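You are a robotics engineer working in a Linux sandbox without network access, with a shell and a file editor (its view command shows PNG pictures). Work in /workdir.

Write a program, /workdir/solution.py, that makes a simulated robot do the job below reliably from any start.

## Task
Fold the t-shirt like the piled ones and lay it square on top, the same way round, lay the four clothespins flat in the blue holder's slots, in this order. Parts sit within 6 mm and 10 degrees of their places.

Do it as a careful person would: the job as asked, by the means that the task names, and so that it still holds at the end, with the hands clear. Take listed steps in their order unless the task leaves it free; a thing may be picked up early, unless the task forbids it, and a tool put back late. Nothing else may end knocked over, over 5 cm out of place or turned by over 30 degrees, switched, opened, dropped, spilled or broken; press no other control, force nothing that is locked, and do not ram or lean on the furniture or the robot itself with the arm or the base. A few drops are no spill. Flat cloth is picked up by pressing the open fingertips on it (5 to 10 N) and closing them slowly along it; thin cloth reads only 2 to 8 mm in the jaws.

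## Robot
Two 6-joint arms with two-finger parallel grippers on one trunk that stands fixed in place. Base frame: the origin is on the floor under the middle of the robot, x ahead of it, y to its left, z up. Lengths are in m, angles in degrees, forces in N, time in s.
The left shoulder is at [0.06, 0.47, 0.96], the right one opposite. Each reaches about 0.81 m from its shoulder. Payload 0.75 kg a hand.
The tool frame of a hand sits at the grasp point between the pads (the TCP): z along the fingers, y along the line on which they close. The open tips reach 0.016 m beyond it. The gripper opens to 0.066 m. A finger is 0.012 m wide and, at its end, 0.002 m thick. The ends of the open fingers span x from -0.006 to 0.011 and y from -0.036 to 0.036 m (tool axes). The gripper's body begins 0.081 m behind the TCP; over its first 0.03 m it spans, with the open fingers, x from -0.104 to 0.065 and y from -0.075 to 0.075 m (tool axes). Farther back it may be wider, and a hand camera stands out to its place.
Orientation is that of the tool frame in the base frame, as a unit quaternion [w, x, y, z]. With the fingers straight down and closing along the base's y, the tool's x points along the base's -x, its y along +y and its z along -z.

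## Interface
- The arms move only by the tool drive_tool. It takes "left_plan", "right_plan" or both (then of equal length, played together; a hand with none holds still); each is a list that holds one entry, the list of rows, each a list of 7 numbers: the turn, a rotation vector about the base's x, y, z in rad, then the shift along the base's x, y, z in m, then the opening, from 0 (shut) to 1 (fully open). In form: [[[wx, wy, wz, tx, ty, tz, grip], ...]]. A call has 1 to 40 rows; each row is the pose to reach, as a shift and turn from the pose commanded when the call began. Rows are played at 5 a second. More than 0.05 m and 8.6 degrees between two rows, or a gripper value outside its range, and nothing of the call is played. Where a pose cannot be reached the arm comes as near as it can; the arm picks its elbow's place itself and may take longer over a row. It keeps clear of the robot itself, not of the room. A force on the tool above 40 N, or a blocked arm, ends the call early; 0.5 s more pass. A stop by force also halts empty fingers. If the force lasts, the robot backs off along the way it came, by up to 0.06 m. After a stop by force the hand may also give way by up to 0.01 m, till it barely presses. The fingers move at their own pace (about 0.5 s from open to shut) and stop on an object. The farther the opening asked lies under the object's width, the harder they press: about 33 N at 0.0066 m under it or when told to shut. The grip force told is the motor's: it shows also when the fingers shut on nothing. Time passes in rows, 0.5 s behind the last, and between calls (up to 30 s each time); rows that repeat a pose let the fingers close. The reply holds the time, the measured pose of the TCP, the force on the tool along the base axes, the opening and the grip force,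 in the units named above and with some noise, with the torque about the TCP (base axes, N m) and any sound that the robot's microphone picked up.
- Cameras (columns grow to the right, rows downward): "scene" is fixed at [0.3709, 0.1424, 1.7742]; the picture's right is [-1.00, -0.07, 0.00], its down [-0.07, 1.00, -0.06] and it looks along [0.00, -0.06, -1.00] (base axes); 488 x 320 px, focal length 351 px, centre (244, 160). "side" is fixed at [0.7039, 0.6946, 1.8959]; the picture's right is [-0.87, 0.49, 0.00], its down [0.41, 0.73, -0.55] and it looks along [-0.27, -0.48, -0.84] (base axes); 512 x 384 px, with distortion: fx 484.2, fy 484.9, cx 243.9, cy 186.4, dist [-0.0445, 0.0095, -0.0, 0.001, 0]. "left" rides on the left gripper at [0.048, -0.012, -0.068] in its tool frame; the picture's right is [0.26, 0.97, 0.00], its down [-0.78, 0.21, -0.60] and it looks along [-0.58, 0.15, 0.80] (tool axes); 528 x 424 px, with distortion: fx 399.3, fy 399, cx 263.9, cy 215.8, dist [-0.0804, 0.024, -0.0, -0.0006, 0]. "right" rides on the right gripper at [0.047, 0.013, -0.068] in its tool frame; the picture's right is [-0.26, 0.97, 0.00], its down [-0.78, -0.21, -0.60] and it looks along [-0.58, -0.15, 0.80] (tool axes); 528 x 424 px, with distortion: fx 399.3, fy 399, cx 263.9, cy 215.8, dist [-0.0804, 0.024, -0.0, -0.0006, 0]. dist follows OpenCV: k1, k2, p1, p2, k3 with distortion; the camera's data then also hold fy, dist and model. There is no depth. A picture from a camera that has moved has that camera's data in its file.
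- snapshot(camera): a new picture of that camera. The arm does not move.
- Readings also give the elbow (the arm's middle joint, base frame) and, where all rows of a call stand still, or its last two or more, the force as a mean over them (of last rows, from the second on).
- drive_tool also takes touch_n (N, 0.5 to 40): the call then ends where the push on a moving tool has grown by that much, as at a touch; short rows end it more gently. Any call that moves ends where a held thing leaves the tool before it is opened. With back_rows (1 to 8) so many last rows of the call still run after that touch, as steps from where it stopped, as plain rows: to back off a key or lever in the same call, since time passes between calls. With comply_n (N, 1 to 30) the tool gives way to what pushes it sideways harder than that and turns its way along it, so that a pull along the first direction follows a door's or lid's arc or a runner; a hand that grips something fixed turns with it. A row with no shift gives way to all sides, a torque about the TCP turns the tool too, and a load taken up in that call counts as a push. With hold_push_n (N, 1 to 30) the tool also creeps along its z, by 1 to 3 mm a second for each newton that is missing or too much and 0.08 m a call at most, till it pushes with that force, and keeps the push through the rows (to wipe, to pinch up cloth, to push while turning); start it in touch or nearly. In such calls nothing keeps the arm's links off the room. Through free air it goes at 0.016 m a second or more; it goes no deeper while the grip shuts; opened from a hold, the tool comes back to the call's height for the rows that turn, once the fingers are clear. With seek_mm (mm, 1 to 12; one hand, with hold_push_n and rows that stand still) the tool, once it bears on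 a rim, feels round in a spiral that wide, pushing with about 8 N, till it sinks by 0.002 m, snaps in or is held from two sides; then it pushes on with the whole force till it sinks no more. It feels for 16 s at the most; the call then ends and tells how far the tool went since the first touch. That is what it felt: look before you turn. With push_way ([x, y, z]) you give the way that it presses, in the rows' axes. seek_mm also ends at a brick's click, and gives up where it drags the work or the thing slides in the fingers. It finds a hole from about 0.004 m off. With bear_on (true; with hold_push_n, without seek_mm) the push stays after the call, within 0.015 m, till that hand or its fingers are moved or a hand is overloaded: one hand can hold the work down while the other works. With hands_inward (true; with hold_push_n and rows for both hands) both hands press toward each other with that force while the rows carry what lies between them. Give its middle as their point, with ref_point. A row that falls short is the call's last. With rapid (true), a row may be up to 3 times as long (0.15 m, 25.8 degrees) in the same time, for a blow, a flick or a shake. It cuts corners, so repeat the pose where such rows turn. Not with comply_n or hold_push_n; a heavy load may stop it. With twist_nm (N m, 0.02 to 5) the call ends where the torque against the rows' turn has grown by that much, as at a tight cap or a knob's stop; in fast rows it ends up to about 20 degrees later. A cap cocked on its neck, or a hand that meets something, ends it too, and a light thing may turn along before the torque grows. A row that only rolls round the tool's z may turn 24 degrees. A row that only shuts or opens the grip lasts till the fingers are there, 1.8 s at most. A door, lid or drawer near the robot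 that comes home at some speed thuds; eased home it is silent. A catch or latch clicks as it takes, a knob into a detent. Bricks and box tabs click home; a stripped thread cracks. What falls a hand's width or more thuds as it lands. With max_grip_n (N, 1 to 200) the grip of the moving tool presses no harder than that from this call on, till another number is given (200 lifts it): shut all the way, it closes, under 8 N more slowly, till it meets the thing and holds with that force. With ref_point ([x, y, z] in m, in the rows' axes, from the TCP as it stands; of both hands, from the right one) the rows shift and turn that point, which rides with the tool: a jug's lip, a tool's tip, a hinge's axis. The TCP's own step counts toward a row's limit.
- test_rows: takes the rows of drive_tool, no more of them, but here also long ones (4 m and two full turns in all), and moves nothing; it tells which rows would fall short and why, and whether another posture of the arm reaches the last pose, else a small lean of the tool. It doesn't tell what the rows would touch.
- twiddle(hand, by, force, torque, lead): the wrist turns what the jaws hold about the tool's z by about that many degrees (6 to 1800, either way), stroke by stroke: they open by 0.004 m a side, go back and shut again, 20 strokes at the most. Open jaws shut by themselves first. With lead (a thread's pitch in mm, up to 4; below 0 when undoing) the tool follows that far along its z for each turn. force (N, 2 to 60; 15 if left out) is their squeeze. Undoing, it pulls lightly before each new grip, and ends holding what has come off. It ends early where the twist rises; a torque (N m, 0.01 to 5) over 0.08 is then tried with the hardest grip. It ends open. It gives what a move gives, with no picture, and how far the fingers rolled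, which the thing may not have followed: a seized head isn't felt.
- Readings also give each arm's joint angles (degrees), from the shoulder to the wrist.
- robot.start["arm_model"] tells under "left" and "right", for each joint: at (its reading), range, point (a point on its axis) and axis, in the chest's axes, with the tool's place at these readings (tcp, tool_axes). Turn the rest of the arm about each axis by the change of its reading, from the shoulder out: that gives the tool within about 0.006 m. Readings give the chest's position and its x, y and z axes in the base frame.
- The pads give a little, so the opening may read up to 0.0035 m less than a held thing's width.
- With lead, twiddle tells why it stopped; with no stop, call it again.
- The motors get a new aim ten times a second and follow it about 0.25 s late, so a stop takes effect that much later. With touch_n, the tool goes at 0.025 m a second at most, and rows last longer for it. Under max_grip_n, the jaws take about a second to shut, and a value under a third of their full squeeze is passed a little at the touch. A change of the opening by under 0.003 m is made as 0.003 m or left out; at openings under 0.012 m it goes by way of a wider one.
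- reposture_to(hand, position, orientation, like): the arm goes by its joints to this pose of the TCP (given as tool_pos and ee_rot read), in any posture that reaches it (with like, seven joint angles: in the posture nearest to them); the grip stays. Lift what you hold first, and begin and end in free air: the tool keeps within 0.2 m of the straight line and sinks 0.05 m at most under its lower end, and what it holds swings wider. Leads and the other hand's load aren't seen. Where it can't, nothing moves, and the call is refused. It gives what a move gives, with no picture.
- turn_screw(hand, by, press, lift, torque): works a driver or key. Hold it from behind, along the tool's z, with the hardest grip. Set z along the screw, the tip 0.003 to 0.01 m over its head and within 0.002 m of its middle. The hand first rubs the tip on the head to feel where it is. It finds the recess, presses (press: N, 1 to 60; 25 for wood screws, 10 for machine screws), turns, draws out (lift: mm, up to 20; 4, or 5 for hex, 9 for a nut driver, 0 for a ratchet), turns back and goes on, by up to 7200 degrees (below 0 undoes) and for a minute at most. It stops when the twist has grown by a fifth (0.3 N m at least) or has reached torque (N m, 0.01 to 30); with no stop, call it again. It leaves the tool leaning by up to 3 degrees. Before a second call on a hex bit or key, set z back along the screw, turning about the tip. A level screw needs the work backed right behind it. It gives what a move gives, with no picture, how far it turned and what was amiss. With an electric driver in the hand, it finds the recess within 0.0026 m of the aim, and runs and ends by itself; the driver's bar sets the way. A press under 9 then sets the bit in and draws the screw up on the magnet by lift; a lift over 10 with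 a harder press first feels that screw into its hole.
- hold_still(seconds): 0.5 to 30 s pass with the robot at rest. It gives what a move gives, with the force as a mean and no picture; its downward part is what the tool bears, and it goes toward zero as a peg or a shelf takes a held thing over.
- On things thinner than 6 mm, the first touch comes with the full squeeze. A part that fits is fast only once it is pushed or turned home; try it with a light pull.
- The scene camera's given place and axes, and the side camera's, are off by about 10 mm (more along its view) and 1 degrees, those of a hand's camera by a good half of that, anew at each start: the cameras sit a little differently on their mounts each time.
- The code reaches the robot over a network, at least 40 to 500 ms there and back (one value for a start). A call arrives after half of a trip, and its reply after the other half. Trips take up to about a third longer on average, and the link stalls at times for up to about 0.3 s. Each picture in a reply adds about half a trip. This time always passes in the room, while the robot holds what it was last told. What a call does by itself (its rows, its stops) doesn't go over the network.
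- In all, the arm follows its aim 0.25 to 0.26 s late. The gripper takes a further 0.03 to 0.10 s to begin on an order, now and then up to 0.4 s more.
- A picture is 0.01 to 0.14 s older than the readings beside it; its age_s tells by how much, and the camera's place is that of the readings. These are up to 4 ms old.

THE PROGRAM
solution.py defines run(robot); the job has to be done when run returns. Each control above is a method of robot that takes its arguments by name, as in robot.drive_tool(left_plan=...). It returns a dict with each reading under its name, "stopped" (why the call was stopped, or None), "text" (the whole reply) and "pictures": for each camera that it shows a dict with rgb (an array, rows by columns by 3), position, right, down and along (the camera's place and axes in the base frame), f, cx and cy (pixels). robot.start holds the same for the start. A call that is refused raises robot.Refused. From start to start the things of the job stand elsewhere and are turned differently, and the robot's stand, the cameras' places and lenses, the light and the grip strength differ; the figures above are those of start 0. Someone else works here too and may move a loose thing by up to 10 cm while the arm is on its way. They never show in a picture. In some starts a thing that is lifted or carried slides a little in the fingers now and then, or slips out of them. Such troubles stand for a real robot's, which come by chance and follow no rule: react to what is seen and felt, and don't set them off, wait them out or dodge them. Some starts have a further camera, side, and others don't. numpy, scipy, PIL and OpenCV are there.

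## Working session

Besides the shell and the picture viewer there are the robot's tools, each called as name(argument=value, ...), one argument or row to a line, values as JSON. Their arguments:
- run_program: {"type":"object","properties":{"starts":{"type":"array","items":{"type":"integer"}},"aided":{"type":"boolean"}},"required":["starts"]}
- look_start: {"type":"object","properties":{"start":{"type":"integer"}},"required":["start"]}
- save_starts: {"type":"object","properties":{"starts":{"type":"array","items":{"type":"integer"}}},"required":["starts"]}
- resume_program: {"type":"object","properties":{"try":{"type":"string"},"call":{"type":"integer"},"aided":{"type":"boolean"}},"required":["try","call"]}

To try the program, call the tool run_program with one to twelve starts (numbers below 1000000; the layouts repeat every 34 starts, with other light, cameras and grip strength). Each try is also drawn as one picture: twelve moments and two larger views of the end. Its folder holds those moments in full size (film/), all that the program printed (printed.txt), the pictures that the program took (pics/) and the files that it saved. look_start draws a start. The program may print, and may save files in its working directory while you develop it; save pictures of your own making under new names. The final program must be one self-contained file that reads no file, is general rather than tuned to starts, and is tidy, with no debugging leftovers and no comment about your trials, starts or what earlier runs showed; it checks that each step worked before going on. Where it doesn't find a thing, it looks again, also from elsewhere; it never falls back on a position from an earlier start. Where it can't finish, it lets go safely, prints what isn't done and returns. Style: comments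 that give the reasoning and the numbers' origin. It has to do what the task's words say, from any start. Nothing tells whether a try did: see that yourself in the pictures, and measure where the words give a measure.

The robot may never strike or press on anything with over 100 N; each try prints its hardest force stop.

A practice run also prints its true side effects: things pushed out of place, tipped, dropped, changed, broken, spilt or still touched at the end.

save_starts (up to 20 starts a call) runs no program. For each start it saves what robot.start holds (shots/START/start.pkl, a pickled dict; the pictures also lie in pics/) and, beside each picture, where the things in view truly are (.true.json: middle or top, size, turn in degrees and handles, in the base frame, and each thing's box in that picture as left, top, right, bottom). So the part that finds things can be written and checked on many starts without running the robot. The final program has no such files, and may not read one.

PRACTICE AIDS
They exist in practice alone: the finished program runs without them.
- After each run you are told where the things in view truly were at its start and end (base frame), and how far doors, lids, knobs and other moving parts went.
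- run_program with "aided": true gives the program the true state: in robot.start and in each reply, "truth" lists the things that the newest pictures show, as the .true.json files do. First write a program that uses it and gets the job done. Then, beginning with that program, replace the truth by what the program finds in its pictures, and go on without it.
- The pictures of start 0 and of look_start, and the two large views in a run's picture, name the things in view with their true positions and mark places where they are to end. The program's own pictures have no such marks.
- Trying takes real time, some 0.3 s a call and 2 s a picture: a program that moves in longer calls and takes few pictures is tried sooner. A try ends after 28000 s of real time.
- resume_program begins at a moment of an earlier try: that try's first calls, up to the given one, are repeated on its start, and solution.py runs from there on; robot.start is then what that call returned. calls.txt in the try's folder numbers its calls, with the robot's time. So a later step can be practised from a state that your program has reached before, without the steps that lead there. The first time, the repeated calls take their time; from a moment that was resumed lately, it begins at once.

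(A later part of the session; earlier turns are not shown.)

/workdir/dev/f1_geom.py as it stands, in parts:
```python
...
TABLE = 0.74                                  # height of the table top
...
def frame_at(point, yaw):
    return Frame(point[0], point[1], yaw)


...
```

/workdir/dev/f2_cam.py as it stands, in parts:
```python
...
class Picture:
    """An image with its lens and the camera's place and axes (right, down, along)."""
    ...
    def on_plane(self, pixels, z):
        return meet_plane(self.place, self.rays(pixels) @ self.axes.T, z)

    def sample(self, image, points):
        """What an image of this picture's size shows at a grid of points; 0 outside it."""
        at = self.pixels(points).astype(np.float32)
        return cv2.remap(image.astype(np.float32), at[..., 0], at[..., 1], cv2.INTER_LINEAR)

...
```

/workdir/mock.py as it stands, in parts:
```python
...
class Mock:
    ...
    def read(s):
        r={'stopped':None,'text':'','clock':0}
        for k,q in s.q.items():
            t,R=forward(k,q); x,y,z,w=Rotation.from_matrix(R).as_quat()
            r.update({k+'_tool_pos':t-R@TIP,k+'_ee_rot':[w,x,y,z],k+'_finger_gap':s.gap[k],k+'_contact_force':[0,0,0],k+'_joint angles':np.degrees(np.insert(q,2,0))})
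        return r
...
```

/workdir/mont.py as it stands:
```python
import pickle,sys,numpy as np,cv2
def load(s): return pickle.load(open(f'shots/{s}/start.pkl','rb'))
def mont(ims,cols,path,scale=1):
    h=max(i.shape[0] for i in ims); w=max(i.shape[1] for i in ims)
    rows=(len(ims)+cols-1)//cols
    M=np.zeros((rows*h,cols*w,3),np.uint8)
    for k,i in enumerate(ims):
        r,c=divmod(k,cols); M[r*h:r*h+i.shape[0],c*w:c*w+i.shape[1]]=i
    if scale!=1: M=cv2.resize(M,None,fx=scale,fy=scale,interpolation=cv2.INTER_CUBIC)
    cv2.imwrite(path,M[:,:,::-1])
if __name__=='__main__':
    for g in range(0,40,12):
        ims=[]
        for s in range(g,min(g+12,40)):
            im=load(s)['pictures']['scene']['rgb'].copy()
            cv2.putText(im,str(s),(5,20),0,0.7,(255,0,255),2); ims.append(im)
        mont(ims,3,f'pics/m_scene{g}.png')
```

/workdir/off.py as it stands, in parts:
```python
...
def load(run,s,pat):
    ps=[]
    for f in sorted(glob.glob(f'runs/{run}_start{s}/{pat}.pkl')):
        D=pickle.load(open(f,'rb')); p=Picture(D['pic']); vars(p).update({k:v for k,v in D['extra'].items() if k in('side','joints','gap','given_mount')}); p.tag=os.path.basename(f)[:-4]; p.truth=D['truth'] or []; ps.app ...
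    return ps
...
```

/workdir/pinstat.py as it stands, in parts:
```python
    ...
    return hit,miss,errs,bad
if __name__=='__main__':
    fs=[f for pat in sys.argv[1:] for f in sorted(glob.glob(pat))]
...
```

View /workdir/pics/a.png

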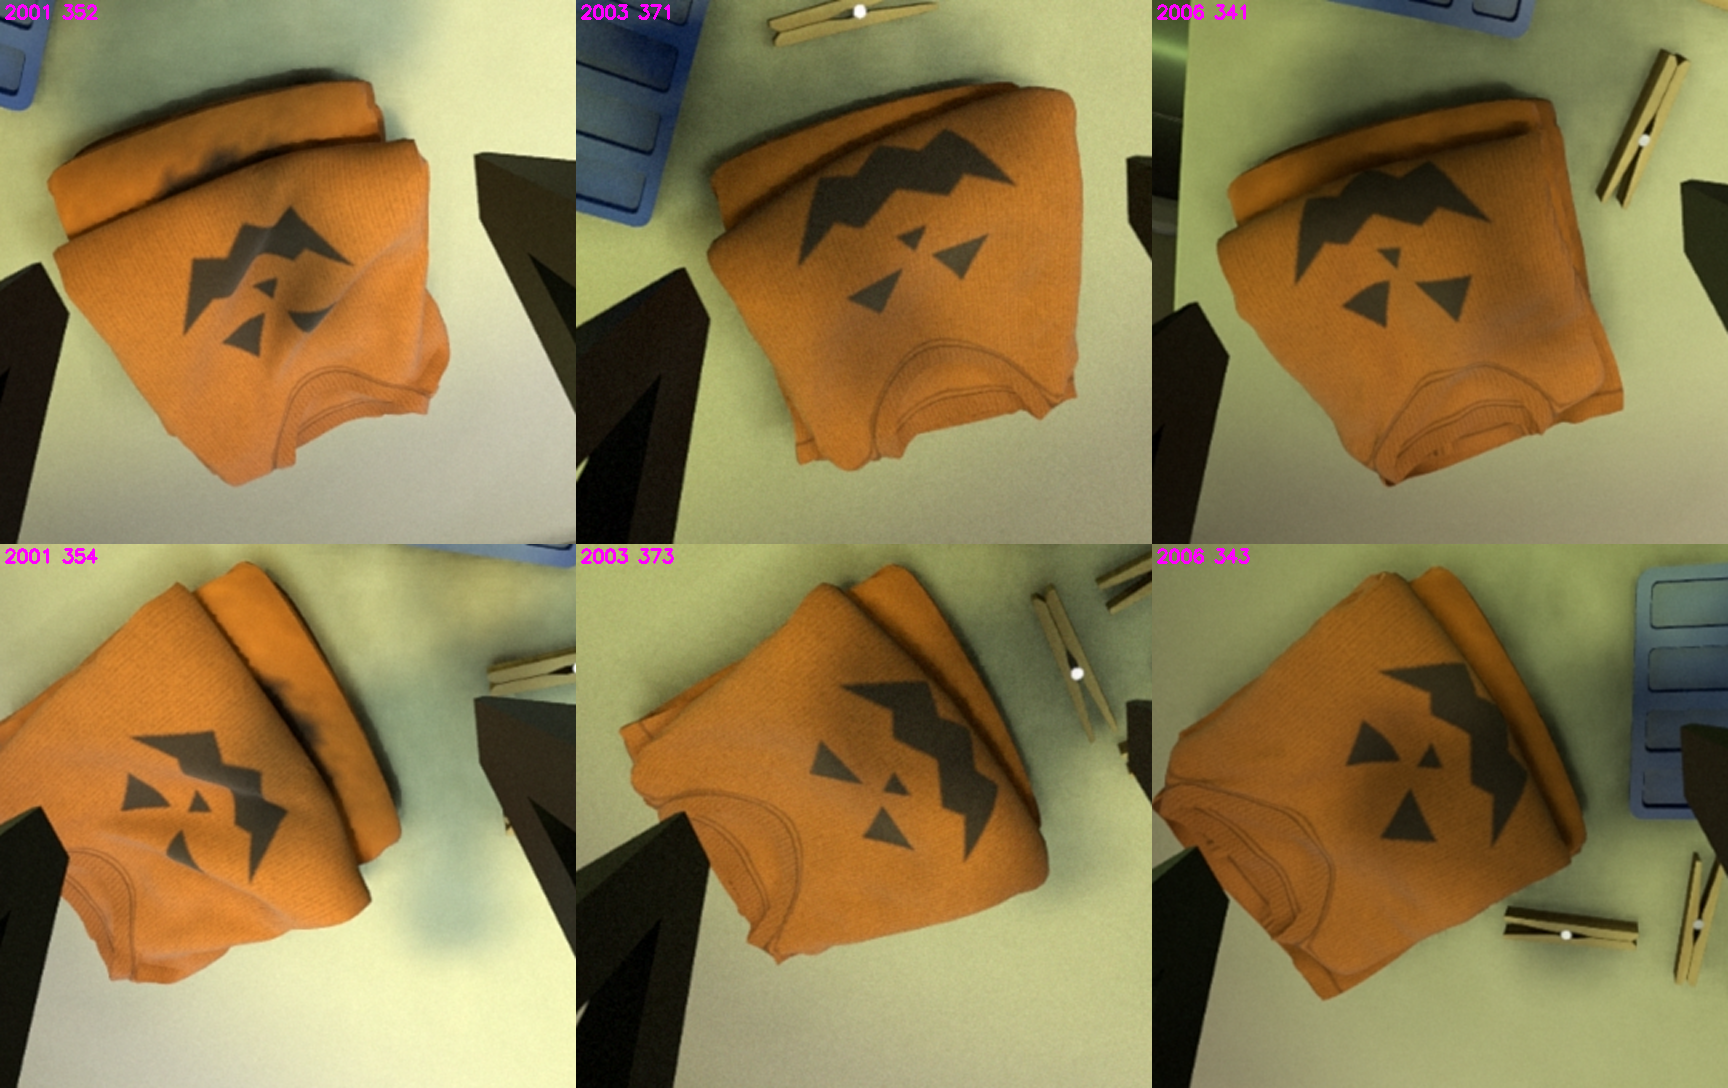

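```bash
cd /workdir; python3 - <<'E'
from PIL import Image
import numpy as np,cv2,glob,os
ims=[]
for d in sorted(glob.glob('runs/044_*')):
    f=sorted(glob.glob(d+'/pics/*_left.png'))[-1]
    im=np.array(Image.open(f).convert('RGB'))[0:380,50:470].copy(); cv2.putText(im,d[-4:]+' '+os.path.basename(f)[:3],(4,18),0,.6,(255,0,255),2); ims.append(im)
Image.fromarray(np.vstack([np.hstack(ims[i:i+4]) for i in (0,4,8)])).save('pics/a.png')
E
cat runs/044_start2001/pics/312_left.json; sed -n 296,335p runs/044_start2001/calls.txt | tr '\n' ';'
```

```text
{"position": [0.3155, 0.1355, 1.0537], "right": [0.097, 0.9917, 0.0843], "down": [0.9177, -0.1219, 0.3781], "along": [0.3852, 0.0408, -0.922], "f": 399.3, "cx": 263.9, "cy": 215.8, "fy": 399.0, "dist": [-0.0804, 0.024, -0.0, -0.0006, 0], "model": "radial", "age_s": 0.09}296 581.8 s drive_tool;297 582.8 s drive_tool;298 584.8 s drive_tool;299 586.2 s drive_tool;300 589.1 s drive_tool;301 589.5 s snapshot;302 591.0 s drive_tool;303 592.2 s drive_tool;304 593.3 s drive_tool;305 597.7 s drive_tool;306 601.6 s drive_tool;307 602.0 s snapshot;308 605.4 s drive_tool;309 605.9 s snapshot;310 609.8 s drive_tool;311 611.0 s drive_tool;312 612.0 s drive_tool;313 614.0 s drive_tool;314 617.1 s drive_tool;315 618.4 s drive_tool;316 619.8 s drive_tool;317 622.2 s drive_tool;318 622.7 s snapshot;319 626.1 s drive_tool;320 626.5 s snapshot;321 627.9 s drive_tool;322 629.2 s drive_tool;323 630.2 s drive_tool;324 634.6 s drive_tool;325 637.9 s drive_tool;326 638.2 s snapshot;327 642.5 s drive_tool;328 642.9 s snapshot;329 644.7 s drive_tool;330 645.8 s drive_tool;331 646.8 s drive_tool;332 647.8 s drive_tool;333 648.8 s drive_tool;334 651.1 s drive_tool;335 652.4 s drive_tool;
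```

View /workdir/pics/a.png

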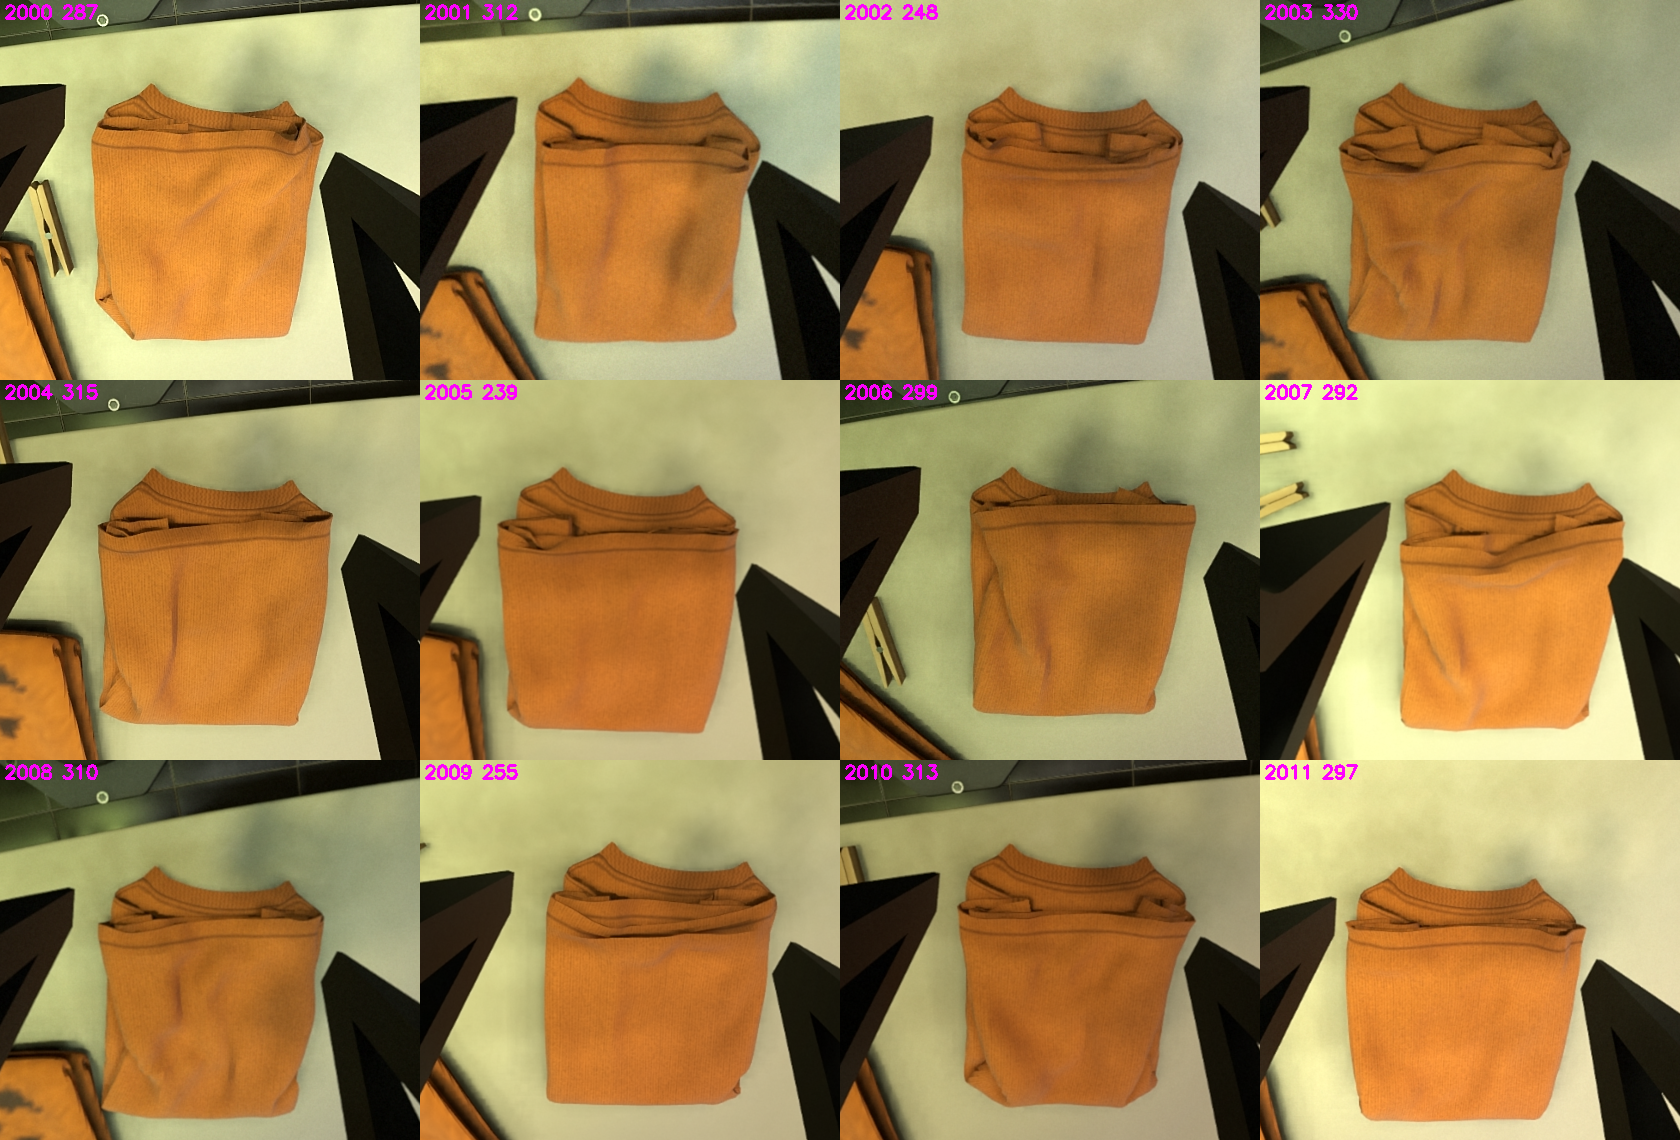

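```bash
cd /workdir; cat dev/hooks.py
```

```text
JOB = {}; PINS = True
def staged(cls, name, tag):
    f = getattr(cls, name)
    def g(self, *a):
        stage(tag if isinstance(tag, str) else tag(*a)); JOB[cls.__name__] = self; return f(self, *a)
    setattr(cls, name, g)
for n, t in dict(fold_side=lambda s, side: 'L' if side > 0 else 'R', bring_in_right_cuff='D', bring_in_strip='W', fold_hem='H', turn_round='T', lay_on_pile='Y').items(): staged(Folding, n, t)
_sp = Folding.slide_pile
def slide_pile(self, *a):
    if STAGE[0] == 'T': stage('M')
    return _sp(self, *a)
Folding.slide_pile = slide_pile
staged(Scene, '__init__', 'S'); staged(Pins, 'clear_away', 'K'); staged(Pins, 'fill_holder', 'P')
def true_piles():
    return [tf(t).shifted(0, 0, 90) for t in sorted(thing('folded orange t-shirt'), key=lambda t: -t['centre'][2])]
def beauty(job, tag):
    R, P = job.right, job.scene.pile; stage(tag)
    R.view(P(-0.02, 0, 0.06), 0.36, P.yaw, -22); T = true_piles()
    if T: T = Frame(*T[0].origin[:2], wrap(T[0].yaw, 180)); report(T, tag); log('  centre', err(frame_at(thing('orange t-shirt')[0]['centre'], 0), T)[:2], 'pile', err(T, job.home), 'believed', err(P, T), 'lower', [err(t, T, 180) for t in true_piles()[1:]])
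    if tag in 'EF': R.view(P(0, 0, 0.06), 0.27, P.yaw + 75, 45); R.rise(0.2)
_ret = Folding.return_pile
def return_pile(self):
    beauty(self, 'E')
    stage('B')
    try: _ret(self)
    finally: beauty(self, 'F')
Folding.return_pile = return_pile
def mark(job, tag, F):
    robot = job.right.robot
    if tag == 'holder':
        F, empty, astray = F; HT = thing('blue holder')
        if HT: HT = tf(HT[0]); log('holder', err(F, HT, 180), len(empty), [err(p, HT.shifted(0, 0, 90), 180) for p in astray], 'true', [(*err(tf(t), HT.shifted(0, 0, 90), 180), round((t['centre'][2] - TABLE) * 1000), t['tilt']) for t in thing('clothespin') if apart(t['centre'], HT.origin) < 0.08])
    elif tag == 'sink': log('  sink', round(F[1] * 1000), ((job.right.tip - F[0]) * 1000 - [0, 0, F[1] * 1000]).round(1), job.right.force, job.right.gap)
    elif tag in ('shape', 'slot'):
        pic, pin, h = F if tag == 'shape' else (F[0], F[2], SLOT_FLOOR)
        T = min(thing('clothespin'), key=lambda t: apart(t['centre'], (pin or F[1]).origin), default=None); HT = thing('blue holder')
        more = ''
        if tag == 'slot' and HT and T:
            ST = nearest(slots_of(tf(HT[0])), F[1].origin, 1); own = nearest(slots_of(fit_outline([pic], "holder", job.scene.holder, HOLDER, [0.001, HOLDER_TOP])), F[1].origin, 1)
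            ST = frame_at(ST.origin, F[1].yaw + wrap(ST.yaw - F[1].yaw, 180)); more = ('seen', err(pin, F[1], 180), 'own', err(pin, own, 180), 'true', err(tf(T), ST, 180))
        log(' ', tag, pin and (np.array(pin_shape(pic, pin, h)) * [1e6, 1e3]).round(1), T and ('tilt', T['tilt'], 'z', round((T['centre'][2] - TABLE) * 1000)), *more)
    elif tag == 'tuck': log('  tuck', F)
    elif tag in ('length', 'beyond', 'skew', 'out'): log('  ', tag, round(F * 1000))
    elif tag == 'pile': log('pile', err(F, job.home), [err(t, F, 180) for t in true_piles()])
    elif isinstance(job, Folding):
        name = STAGE[0] + tag; fixed(robot, 'side', name)
        if not thing('orange t-shirt'): fixed(robot, 'scene', name + 's')
        report(F, name)
        if tag not in ('corner', 'cuff'): show(job.left, tag, F); show(job.right, tag, F)
_pinch = pinch
def pinch(grips):
    ok = _pinch(grips)
    for arm, grip in grips.items(): show(arm, f'pinch {ok}', frame_at(grip.edge, grip.inward))
    return ok
_edge = Picture.cloth_edge
def cloth_edge(self, near, inward, h):
    e = _edge(self, near, inward, h); log('  edge', None if e is None else round(1000 * frame_at(near, inward).local(e)[0], 1)); return e
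Picture.cloth_edge = cloth_edge
_fit = fit_outline
def fit_outline(ps, kind, frame, polygon, *a, **k):
    f = _fit(ps, kind, frame, polygon, *a, **k)
    if kind == 'cloth': log('  fit', err(f, frame), (np.ptp(f.outline, axis=0) * 1000).round(), round(f.support, 2), f.origin[:2].round(3), round(f.yaw, 1))
    return f
fit_outline.__defaults__ = None
_pick = Pins.pick
def pick(self, arm, pin, *a):
    m = _pick(self, arm, pin, *a); log('pick', arm.side, pin.origin[:2].round(3), m and (round(m[0] * 1000, 1), round(m[1]), m[2]), arm.gap); return m
Pins.pick = pick
def logged(name):
    f = getattr(Pins, name)
    def g(self, *a):
        log(name); r = f(self, *a); log('  done', name, self.right.gap, self.right.force); return r
    setattr(Pins, name, g)
for n in ('put_down', 'put_in_slot', 'roll_over', 'take_out'): logged(n)
Pins.fill_holder = (lambda f: lambda self: PINS and f(self))(Pins.fill_holder)
_run = run
@guarded
def run(robot):
    globals().update(VARIANTS.get(start_id(robot), {})); log(VARIANTS.get(start_id(robot))); stage('C'); _run(robot)
```

```bash
cd /workdir; cat dev/dbg.py; ls runs/041_start7/ | tr '\n' ' '; grep -n "" runs/041_start7/log.txt | sed -n '/^[0-9]*:.*Y0/,$p' | cut -c1-260 | head -50; ls runs | sed 's/_start.*//' | uniq -c | tail -16
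```

```text
import pickle, time, traceback
LOG = open('log.txt', 'w')
np.set_printoptions(suppress=True, linewidth=170, precision=4, legacy='1.25')
def log(*a): print(*a, file=LOG, flush=True)
TRUTH = [None]; COUNT = [0]; JOINTS = []
def thing(name):
    return [t for t in TRUTH[0] or [] if t['name'] == name]
def true_frame(truth):
    sh = [t for t in truth if t['name'] == 'orange t-shirt'][0]
    oc = np.array(sh['own_corners']); o = (oc[0] + oc[1]) / 2
    return Frame(o[0], o[1], heading_of(np.array(sh['neck']) - o))
def err(a, b, per=360):
    return None if a is None or b is None else (*(b.local(a.origin) * 1000).round(1).tolist(), float(round(wrap(a.yaw - b.yaw, per), 1)))
def tf(t): return Frame(*t['centre'][:2], t['yaw'])
def report(S, tag):
    sh = thing('orange t-shirt')
    if not sh: return
    sh = sh[0]
    log('>>', tag, [tuple(int(round(1000 * x)) for x in [*S.local(np.array(p)), p[2] - TABLE]) for p in sh['own_corners'] + [sh['neck']]], sh['lies_open'], round((sh['top_z'] - TABLE) * 1000))
def keep(p, tag, at=None):
    pic = dict(rgb=p.rgb, f=p.K[0, 0], fy=p.K[1, 1], cx=p.K[0, 2], cy=p.K[1, 2], dist=p.dist, position=p.place, right=p.axes[:, 0], down=p.axes[:, 1], along=p.axes[:, 2])
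    pickle.dump(dict(pic=pic, truth=TRUTH[0], at=at, extra={k: v for k, v in vars(p).items() if k not in ('rgb', 'kinds', 'pins')}), open(f'{tag}.pkl', 'wb'))
    return p
def fixed(robot, cam, tag):
    if cam not in robot.start['pictures']: cam = 'scene'
    r = robot.snapshot(camera=cam); TRUTH[0] = r.get('truth'); return keep(Picture(r['pictures'][cam]), tag)
def show(arm, tag, S=None):
    r = arm.reading; tip = arm.tip
    if S is not None: tip = np.r_[S.local(tip), tip[2] - TABLE]
    log(f"{tag} t={r['clock']} {arm.side[0]} tip={(tip*1000).round(1)} z={arm.axes[:,2].round(2)} q={np.degrees(arm.joints).round()} F={arm.force} gap={arm.gap} {(r.get('stopped') or '')[:70]}")
STAGE = ['s']
def stage(name): STAGE[0] = name; COUNT[0] = 0; log('==', name)
_look = Arm.look
def look(self):
    p = _look(self); TRUTH[0] = self.reading.get('truth'); tag = f'{STAGE[0]}{COUNT[0]}'; COUNT[0] += 1
    log('  pic', tag, self.side); return keep(p, tag, p.on_plane([[264, 130]], TABLE)[0])
Arm.look = look
_move = move
def move(ways, *a, **k):
    before = {arm: (arm.joints, arm.slack.copy(), arm.tip) for arm in ways}
    ok = _move(ways, *a, **k)
    for arm, way in ways.items():
        miss = np.linalg.norm(arm.tip - way[-1][0]); text = arm.reading['text'].split('\n')
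        goal = inverse(arm.side, *way[-1], arm.joints + arm.offsets) - arm.offsets
        JOINTS.append(dict(side=arm.side, q0=before[arm][0], s0=before[arm][1], goal=goal, q=arm.joints, s=arm.slack.copy(), n=len(way), opt=k, ok=ok, d=way[-1][0] - before[arm][2], miss=arm.tip - way[-1][0], F=arm.force))
        if miss > 0.02 or not ok: log('   SHORT', arm.side, round(miss, 3), way[-1][0].round(3), (arm.reading['stopped'] or '')[:90], [l[:5] + l[55:170] for l in text if 'short' in l][:1])
    return ok
def guarded(job):
    def run(robot):
        try: job(robot)
        except Exception as e: log(traceback.format_exc()); print('ERR', repr(e)[:200])
        pickle.dump(JOINTS, open('joints.pkl', 'wb'))
    return run
      1 029
     12 030
     12 031
     12 032
     12 033
     12 034
     12 035
     10 036
      9 037
     12 038
      1 039
      1 040
     12 041
     12 042
     12 043
     12 044ls: cannot access 'runs/041_start7/': No such file or directory
grep: runs/041_start7/log.txt: No such file or directory
```

```bash
cd /workdir; sed -n '/== Y/,/== P/p' runs/041_start45/log.txt | cut -c1-230; for r in 038 041 042; do python3 ev.py $r E0 $(ls -d runs/${r}_* | sed 's/.*start//'); done; cat hemstat.py
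```

```text
== Y
  pic Y0 left
  fit (3.6, -0.4, 0.1) [449. 187.] 0.31 [0.362 0.186] 168.7
   length 219
pinch True t=416.5 l tip=[67.  -1.1 11.8] z=[ 0.13 -0.61 -0.78] q=[  15.   33.  117.   79.   35. -153.] F=[-5.1  1.7  9.5] gap=0.0082 
pinch True t=416.5 r tip=[61.5  7.5 10.9] z=[ 0.35  0.52 -0.78] q=[ 61.  58.  62. -10.  20.  -6.] F=[-3.1 -4.9  6.7] gap=0.0077 
   SHORT right 0.021 [0.436 0.099 1.   ]  []
>> Yhung [(-185, 48, 266), (-178, -45, 276), (-188, 44, 213), (-154, -64, 202), (-183, -10, 254)] 0.08 294
hung t=435.6 l tip=[-172.    66.4  257.6] z=[-0.03 -0.57 -0.82] q=[ 46.  22.  76.  31.  59. -60.] F=[ 4.  -6.6  1.2] gap=0.0074 
hung t=435.6 r tip=[-164.2  -82.6  260.4] z=[ 0.02  0.58 -0.82] q=[ 35.   3. 102.  32.  55. -65.] F=[4.2 4.8 0.1] gap=0.0074 
>> Ylaid [(2, 57, 82), (9, -36, 90), (-14, 54, 55), (-16, -53, 50), (2, 0, 71)] 0.18 106
laid t=442.8 l tip=[15.9 76.6 75.1] z=[ 0.11 -0.61 -0.78] q=[ 35.  62.  41.  36.  52. -74.] F=[ 0.5 -2.4  1.8] gap=0.0074 
laid t=442.8 r tip=[ 23.8 -70.8  75.5] z=[ 0.03  0.57 -0.82] q=[ 23.  46.  71.  38.  52. -84.] F=[-6.1 -0.2  1.8] gap=0.0074 
   SHORT left 0.026 [0.32 0.49 1.02]  []
  pic Y1 right
   out 7
== E
  pic E0 right
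>> E [(61, 59, 66), (75, -19, 56), (-13, 60, 62), (-16, -50, 51), (69, 19, 57)] 0.25 82
  centre (-28.2, -0.4) pile (-150.5, 80.6, 0.1) believed (0.5, 3.5, 0.6) lower [(9.4, -2.9, -2.0)]
  pic E1 right
== B
  pic B0 right
  pic B1 right
  fit (-8.8, 0.2, 3.9) [221. 183.] 0.62 [ 0.531 -0.077] -2.5
   SHORT right 0.043 [ 0.693 -0.183  0.794]  []
   SHORT right 0.059 [ 0.685 -0.141  0.84 ]  []
  pic B2 right
  pic B3 right
  fit (-5.4, 6.8, -5.5) [221. 183.] 0.54 [ 0.677 -0.179] -8.0
== F
  pic F0 right
>> F [(68, 62, 66), (81, -19, 57), (-7, 60, 61), (-10, -50, 51), (76, 21, 58)] 0.26 82
  centre (-21.6, 0.9) pile (4.3, -4.8, -3.9) believed (-6.0, 6.1, 3.0) lower [(8.2, -0.4, -3.0)]
  pic F1 right
== P
    70 near L( -95  109) R( -94  -79) far L( 109   66) R(  77  -93) neck(  82    8) hem   81 | seen far  116 left  113 right  -94 | top  85 len 210
    71 near L(-109   94) R(-105  -83) far L( 103   72) R(  83  -74) neck(  40    0) hem   83 | seen far  106 left   99 right  -91 | top  95 len 214
    74 near L( -96   96) R( -99  -83) far L( 119   59) R(  79 -102) neck(  83   -4) hem   84 | seen far  114 left  103 right -102 | top  81 len 212
    75 near L(-177  265) R(-163   87) far L(  41  253) R(  38  108) neck(  -9  183) hem   11 | seen far   79 left  169 right  -81 | top  47 len 249
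    76 near L(-118   98) R(-117  -93) far L(  88   80) R(  75  -91) neck(  59  -22) hem   71 | seen far   92 left  104 right  -97 | top  78 len 209
    77 near L(-104  101) R(-126  -88) far L(  96   69) R(  78  -97) neck(  79   -6) hem   77 | seen far  106 left  102 right -103 | top  75 len 221
    80 near L( -90  101) R( -96  -78) far L( 116   66) R( 101  -74) neck(  74    2) hem   82 | seen far  120 left  104 right  -85 | top  80 len 213
    82 near L(-108  103) R(-122  -86) far L( 101   67) R(  87  -77) neck(  60    1) hem   73 | seen far  105 left  108 right  -94 | top  78 len 220
    84 near L(-108   96) R(-103  -91) far L( 107   73) R(  95  -82) neck(  77   -3) hem   85 | seen far  111 left   96 right  -94 | top  78 len 216
    85 near L(-109   96) R(-106  -93) far L( 108   58) R(  94  -81) neck(  37   -7) hem   73 | seen far  106 left   99 right -102 | top  96 len 214
    86 near L( -93  104) R(-107  -84) far L( 100   83) R(  79  -90) neck(  43    5) hem   68 | seen far  100 left  110 right  -98 | top  85 len 200
    87 near L(-112  104) R(-122  -75) far L(  83  100) R(  83  -83) neck(  78    9) hem   78 | seen far  112 left  111 right  -89 | top  77 len 229
  mean near L(-110  114) R(-113  -71) far L(  98   87) R(  81  -70) neck(  59   14) hem   72 | seen far  106 left  110 right  -94 | top  80
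    sd near L(  22   46) R(  18   48) far L(  20   51) R(  15   54) neck(  26   52) hem   19 | seen far   11 left   19 right    7 | top  12
    43 near L(-128  198) R(-176   77) far L(  94   52) R(  67  -71) neck(  86   13) hem  -65 | seen far   99 left  170 right  -89 | top  80 len 251
    45 near L(-126   78) R( -95  -97) far L(  70   93) R(  95  -66) neck(  69   19) hem   68 | seen far  101 left   97 right  -99 | top  82 len 211
    58 near L(-117   92) R( -97  -95) far L(  94   88) R(  90  -69) neck(  75   14) hem   78 | seen far   95 left   98 right -103 | top  80 len 201
    60 near L( -97  100) R( -98  -78) far L( 110   87) R(  98  -84) neck(  92    4) hem   96 | seen far  118 left  102 right  -87 | top  77 len 216
    63 near L(-110   99) R(-100  -90) far L( 112   88) R( 106  -80) neck(  75   14) hem   84 | seen far  111 left  106 right  -94 | top  81 len 216
    65 near L(-107  107) R(-114  -82) far L( 103   80) R(  90  -79) neck(  77    7) hem   84 | seen far  109 left  114 right  -87 | top  77 len 220
    67 near L(-122   97) R(-111  -92) far L(  96   79) R(  97  -59) neck(  57    3) hem   58 | seen far   99 left  101 right  -96 | top  83 len 215
    68 near L(-105  105) R(-111  -84) far L(  99   92) R(  99  -77) neck(  74    7) hem   82 | seen far  112 left  107 right  -89 | top  79 len 220
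    75 near L(-124   82) R( -97  -95) far L(  86   82) R(  88  -73) neck(  53    7) hem   59 | seen far  102 left   95 right -101 | top  80 len 212
    83 near L( -98  115) R(-107  -73) far L( 106   85) R(  96  -68) neck(  74   17) hem   88 | seen far  108 left  115 right  -91 | top  76 len 211
    87 near L(-117   89) R( -97  -95) far L(  93   79) R(  80  -88) neck(  81   -4) hem   80 | seen far  112 left   99 right  -96 | top  81 len 219
    90 near L(-111  100) R(-122  -67) far L(  97   74) R(  63 -102) neck(  74    9) hem   77 | seen far  102 left  107 right -101 | top  80 len 218
  mean near L(-114  105) R(-110  -73) far L(  97   82) R(  89  -76) neck(  74    9) hem   66 | seen far  106 left  109 right  -94 | top  80
    sd near L(  10   30) R(  22   46) far L(  11   11) R(  13   11) neck(  10    6) hem   41 | seen far    7 left   19 right    6 | top   2
    12 near L(-109   98) R(-113  -92) far L(  93   93) R(  92  -92) neck(  88    1) hem   89 | seen far  113 left  100 right  -98 | top  75 len 224
    14 near L(-100   88) R( -97  -96) far L(  69   75) R(  93  -68) neck(  84   -6) hem   61 | seen far  108 left   99 right  -98 | top  82 len 207
    17 near L(-111   96) R(-103  -92) far L(  84   88) R(  96  -76) neck(  77    7) hem   74 | seen far  103 left   98 right -104 | top  83 len 210
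    19 near L(-114  104) R( -98  -83) far L(  95   87) R(  86  -89) neck(  73    9) hem   80 | seen far   98 left  108 right  -94 | top  82 len 204
     2 near L(-114   96) R(-100  -91) far L(  82   98) R(  73  -80) neck(  79   14) hem   76 | seen far   98 left  102 right  -94 | top  79 len 206
    20 near L( -94   93) R( -87  -90) far L(  91  100) R( 113  -64) neck( 107   11) hem   79 | seen far  123 left  107 right  -94 | top  80 len 214
     3 near L(-128   98) R(-118  -92) far L(  82   92) R(  85  -78) neck(  63   18) hem   76 | seen far   91 left  102 right  -90 | top  81 len 214
    30 near L(-107  104) R(-104  -87) far L(  79   87) R(  72  -82) neck(  81    8) hem   61 | seen far  105 left  105 right  -89 | top  83 len 211
    43 near L(-103   96) R(-104  -78) far L( 105   68) R(  84  -78) neck(  71   -3) hem   61 | seen far  106 left   98 right  -89 | top  83 len 209
     7 near L(-129   92) R(-124 -100) far L(  72   90) R(  74  -85) neck(  72    7) hem   58 | seen far   93 left   98 right -103 | top  72 len 220
     8 near L(-113   96) R(-102  -90) far L(  93   81) R(  82  -78) neck(  85   20) hem   73 | seen far  107 left  109 right  -92 | top  78 len 215
    87 near L( -90   85) R( -97  -97) far L(  69   88) R(  78  -84) neck(  76    2) hem   37 | seen far   99 left   92 right -105 | top  87 len 192
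  mean near L(-109   95) R(-104  -91) far L(  84   87) R(  86  -80) neck(  80    7) hem   69 | seen far  104 left  102 right  -96 | top  80
    sd near L(  11    5) R(  10    6) far L(  11    9) R(  11    8) neck(  10    8) hem   13 | seen far    8 left    5 right    5 | top   4
import re,sys,glob,numpy as np
rows=[]
for f in sorted(sum((glob.glob(f'runs/{r}_start*/log.txt') for r in sys.argv[1:]),[])):
    t=open(f).read()
    if '== H' not in t or '== Y' not in t or ' length ' not in t: continue
    H=t[t.index('== H'):t.index('== T')]; Y=t[t.index('== Y'):]
    num=lambda s:[float(x) for x in re.findall(r'-?\d+\.?\d*',s)]
    tip=lambda l:num(re.search(r'tip=\[([^\]]*)\]',l).group(1)); gap=lambda l:float(re.search(r'gap=([\d.]*)',l).group(1))*1000
    P=[l for l in H.split('\n') if l.startswith('pinch True')][-2:]; D=[l for l in H.split('\n') if l.startswith('down')]
    top=num(re.search(r'>> Htop (.*)',H).group(1)); dn=num(re.search(r'>> Hdown (.*)',H).group(1))
    L=float(re.search(r' length (\d+)',t).group(1)); B=[l for l in Y.split('\n') if l.startswith('pinch True')][-2:]
    T=re.findall(r'fit \([^)]*\) \[(\d+)\. (\d+)\.\]',t[t.index('== T'):t.index('== M')])
    row=[L,float(T[0][0]),float(T[-1][0]),tip(P[0])[0],tip(P[1])[0],gap(P[0]),gap(P[1]),top[12],dn[12],dn[12]-tip(D[0])[0],dn[12]-tip(D[1])[0],tip(D[0])[2],tip(D[1])[2],dn[0],dn[3],gap(B[0]),gap(B[1])]
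    rows.append(row); print(f[5:-8].replace('_start',' '),' '.join('%6.1f'%x for x in row))
R=np.array(rows); print('        len    T0    T1  biteL biteR  gapL  gapR napeTop napeDn shortL shortR  zL  zR c0 c1 BgapL BgapR')
print('corr  ',' '.join('%6.2f'%x for x in np.corrcoef(R.T)[0])); print('mean  ',' '.join('%6.1f'%x for x in R.mean(0))); print('sd    ',' '.join('%6.1f'%x for x in R.std(0)))
```

```bash
cd /workdir; cat > urect.py <<'E'
"""urect.py run start n,n,..: unaided pictures rectified (given camera poses) round one point. env Z, X, Y, H"""
exec(open('off.py').read())
import json
from PIL import Image
def upic(f):
    d=json.load(open(f[:-3]+'json')); d['rgb']=np.array(Image.open(f).convert('RGB')); return Picture(d)
if __name__=='__main__':
    E=lambda k,d: float(os.environ.get(k,d)); H,res=E('H',.2),.001; ims=[]
    for spec in sys.argv[2:]:
        s,ns=spec.split(':'); F=None
        for n in ns.split(','):
            p=upic(glob.glob(f'runs/{sys.argv[1]}_start{s}/pics/{int(n):03d}_*.png')[0])
            F=F or frame_at(p.on_plane([[264,170]],TABLE+.03)[0],0); u=np.arange(H,-H,-res)
            im=p.sample(p.rgb,F(u[:,None,None],u[:,None],E('Z',.03))).clip(0,255).astype(np.uint8)
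            for a in range(0,len(u),50):
                for b in range(0,len(u),50): cv2.circle(im,(a,b),1,(255,255,255),-1)
            cv2.putText(im,f'{s} {n} {F.origin[:2].round(3).tolist()}',(3,14),0,.5,(255,0,255),1); ims.append(im)
    mont(ims,int(E('C',4)),'pics/a.png')
E
python3 urect.py 044 2001:306,308,352,354 2006:274,276,341,343 2003:325,327,371,373
```

```text
(no output)
```

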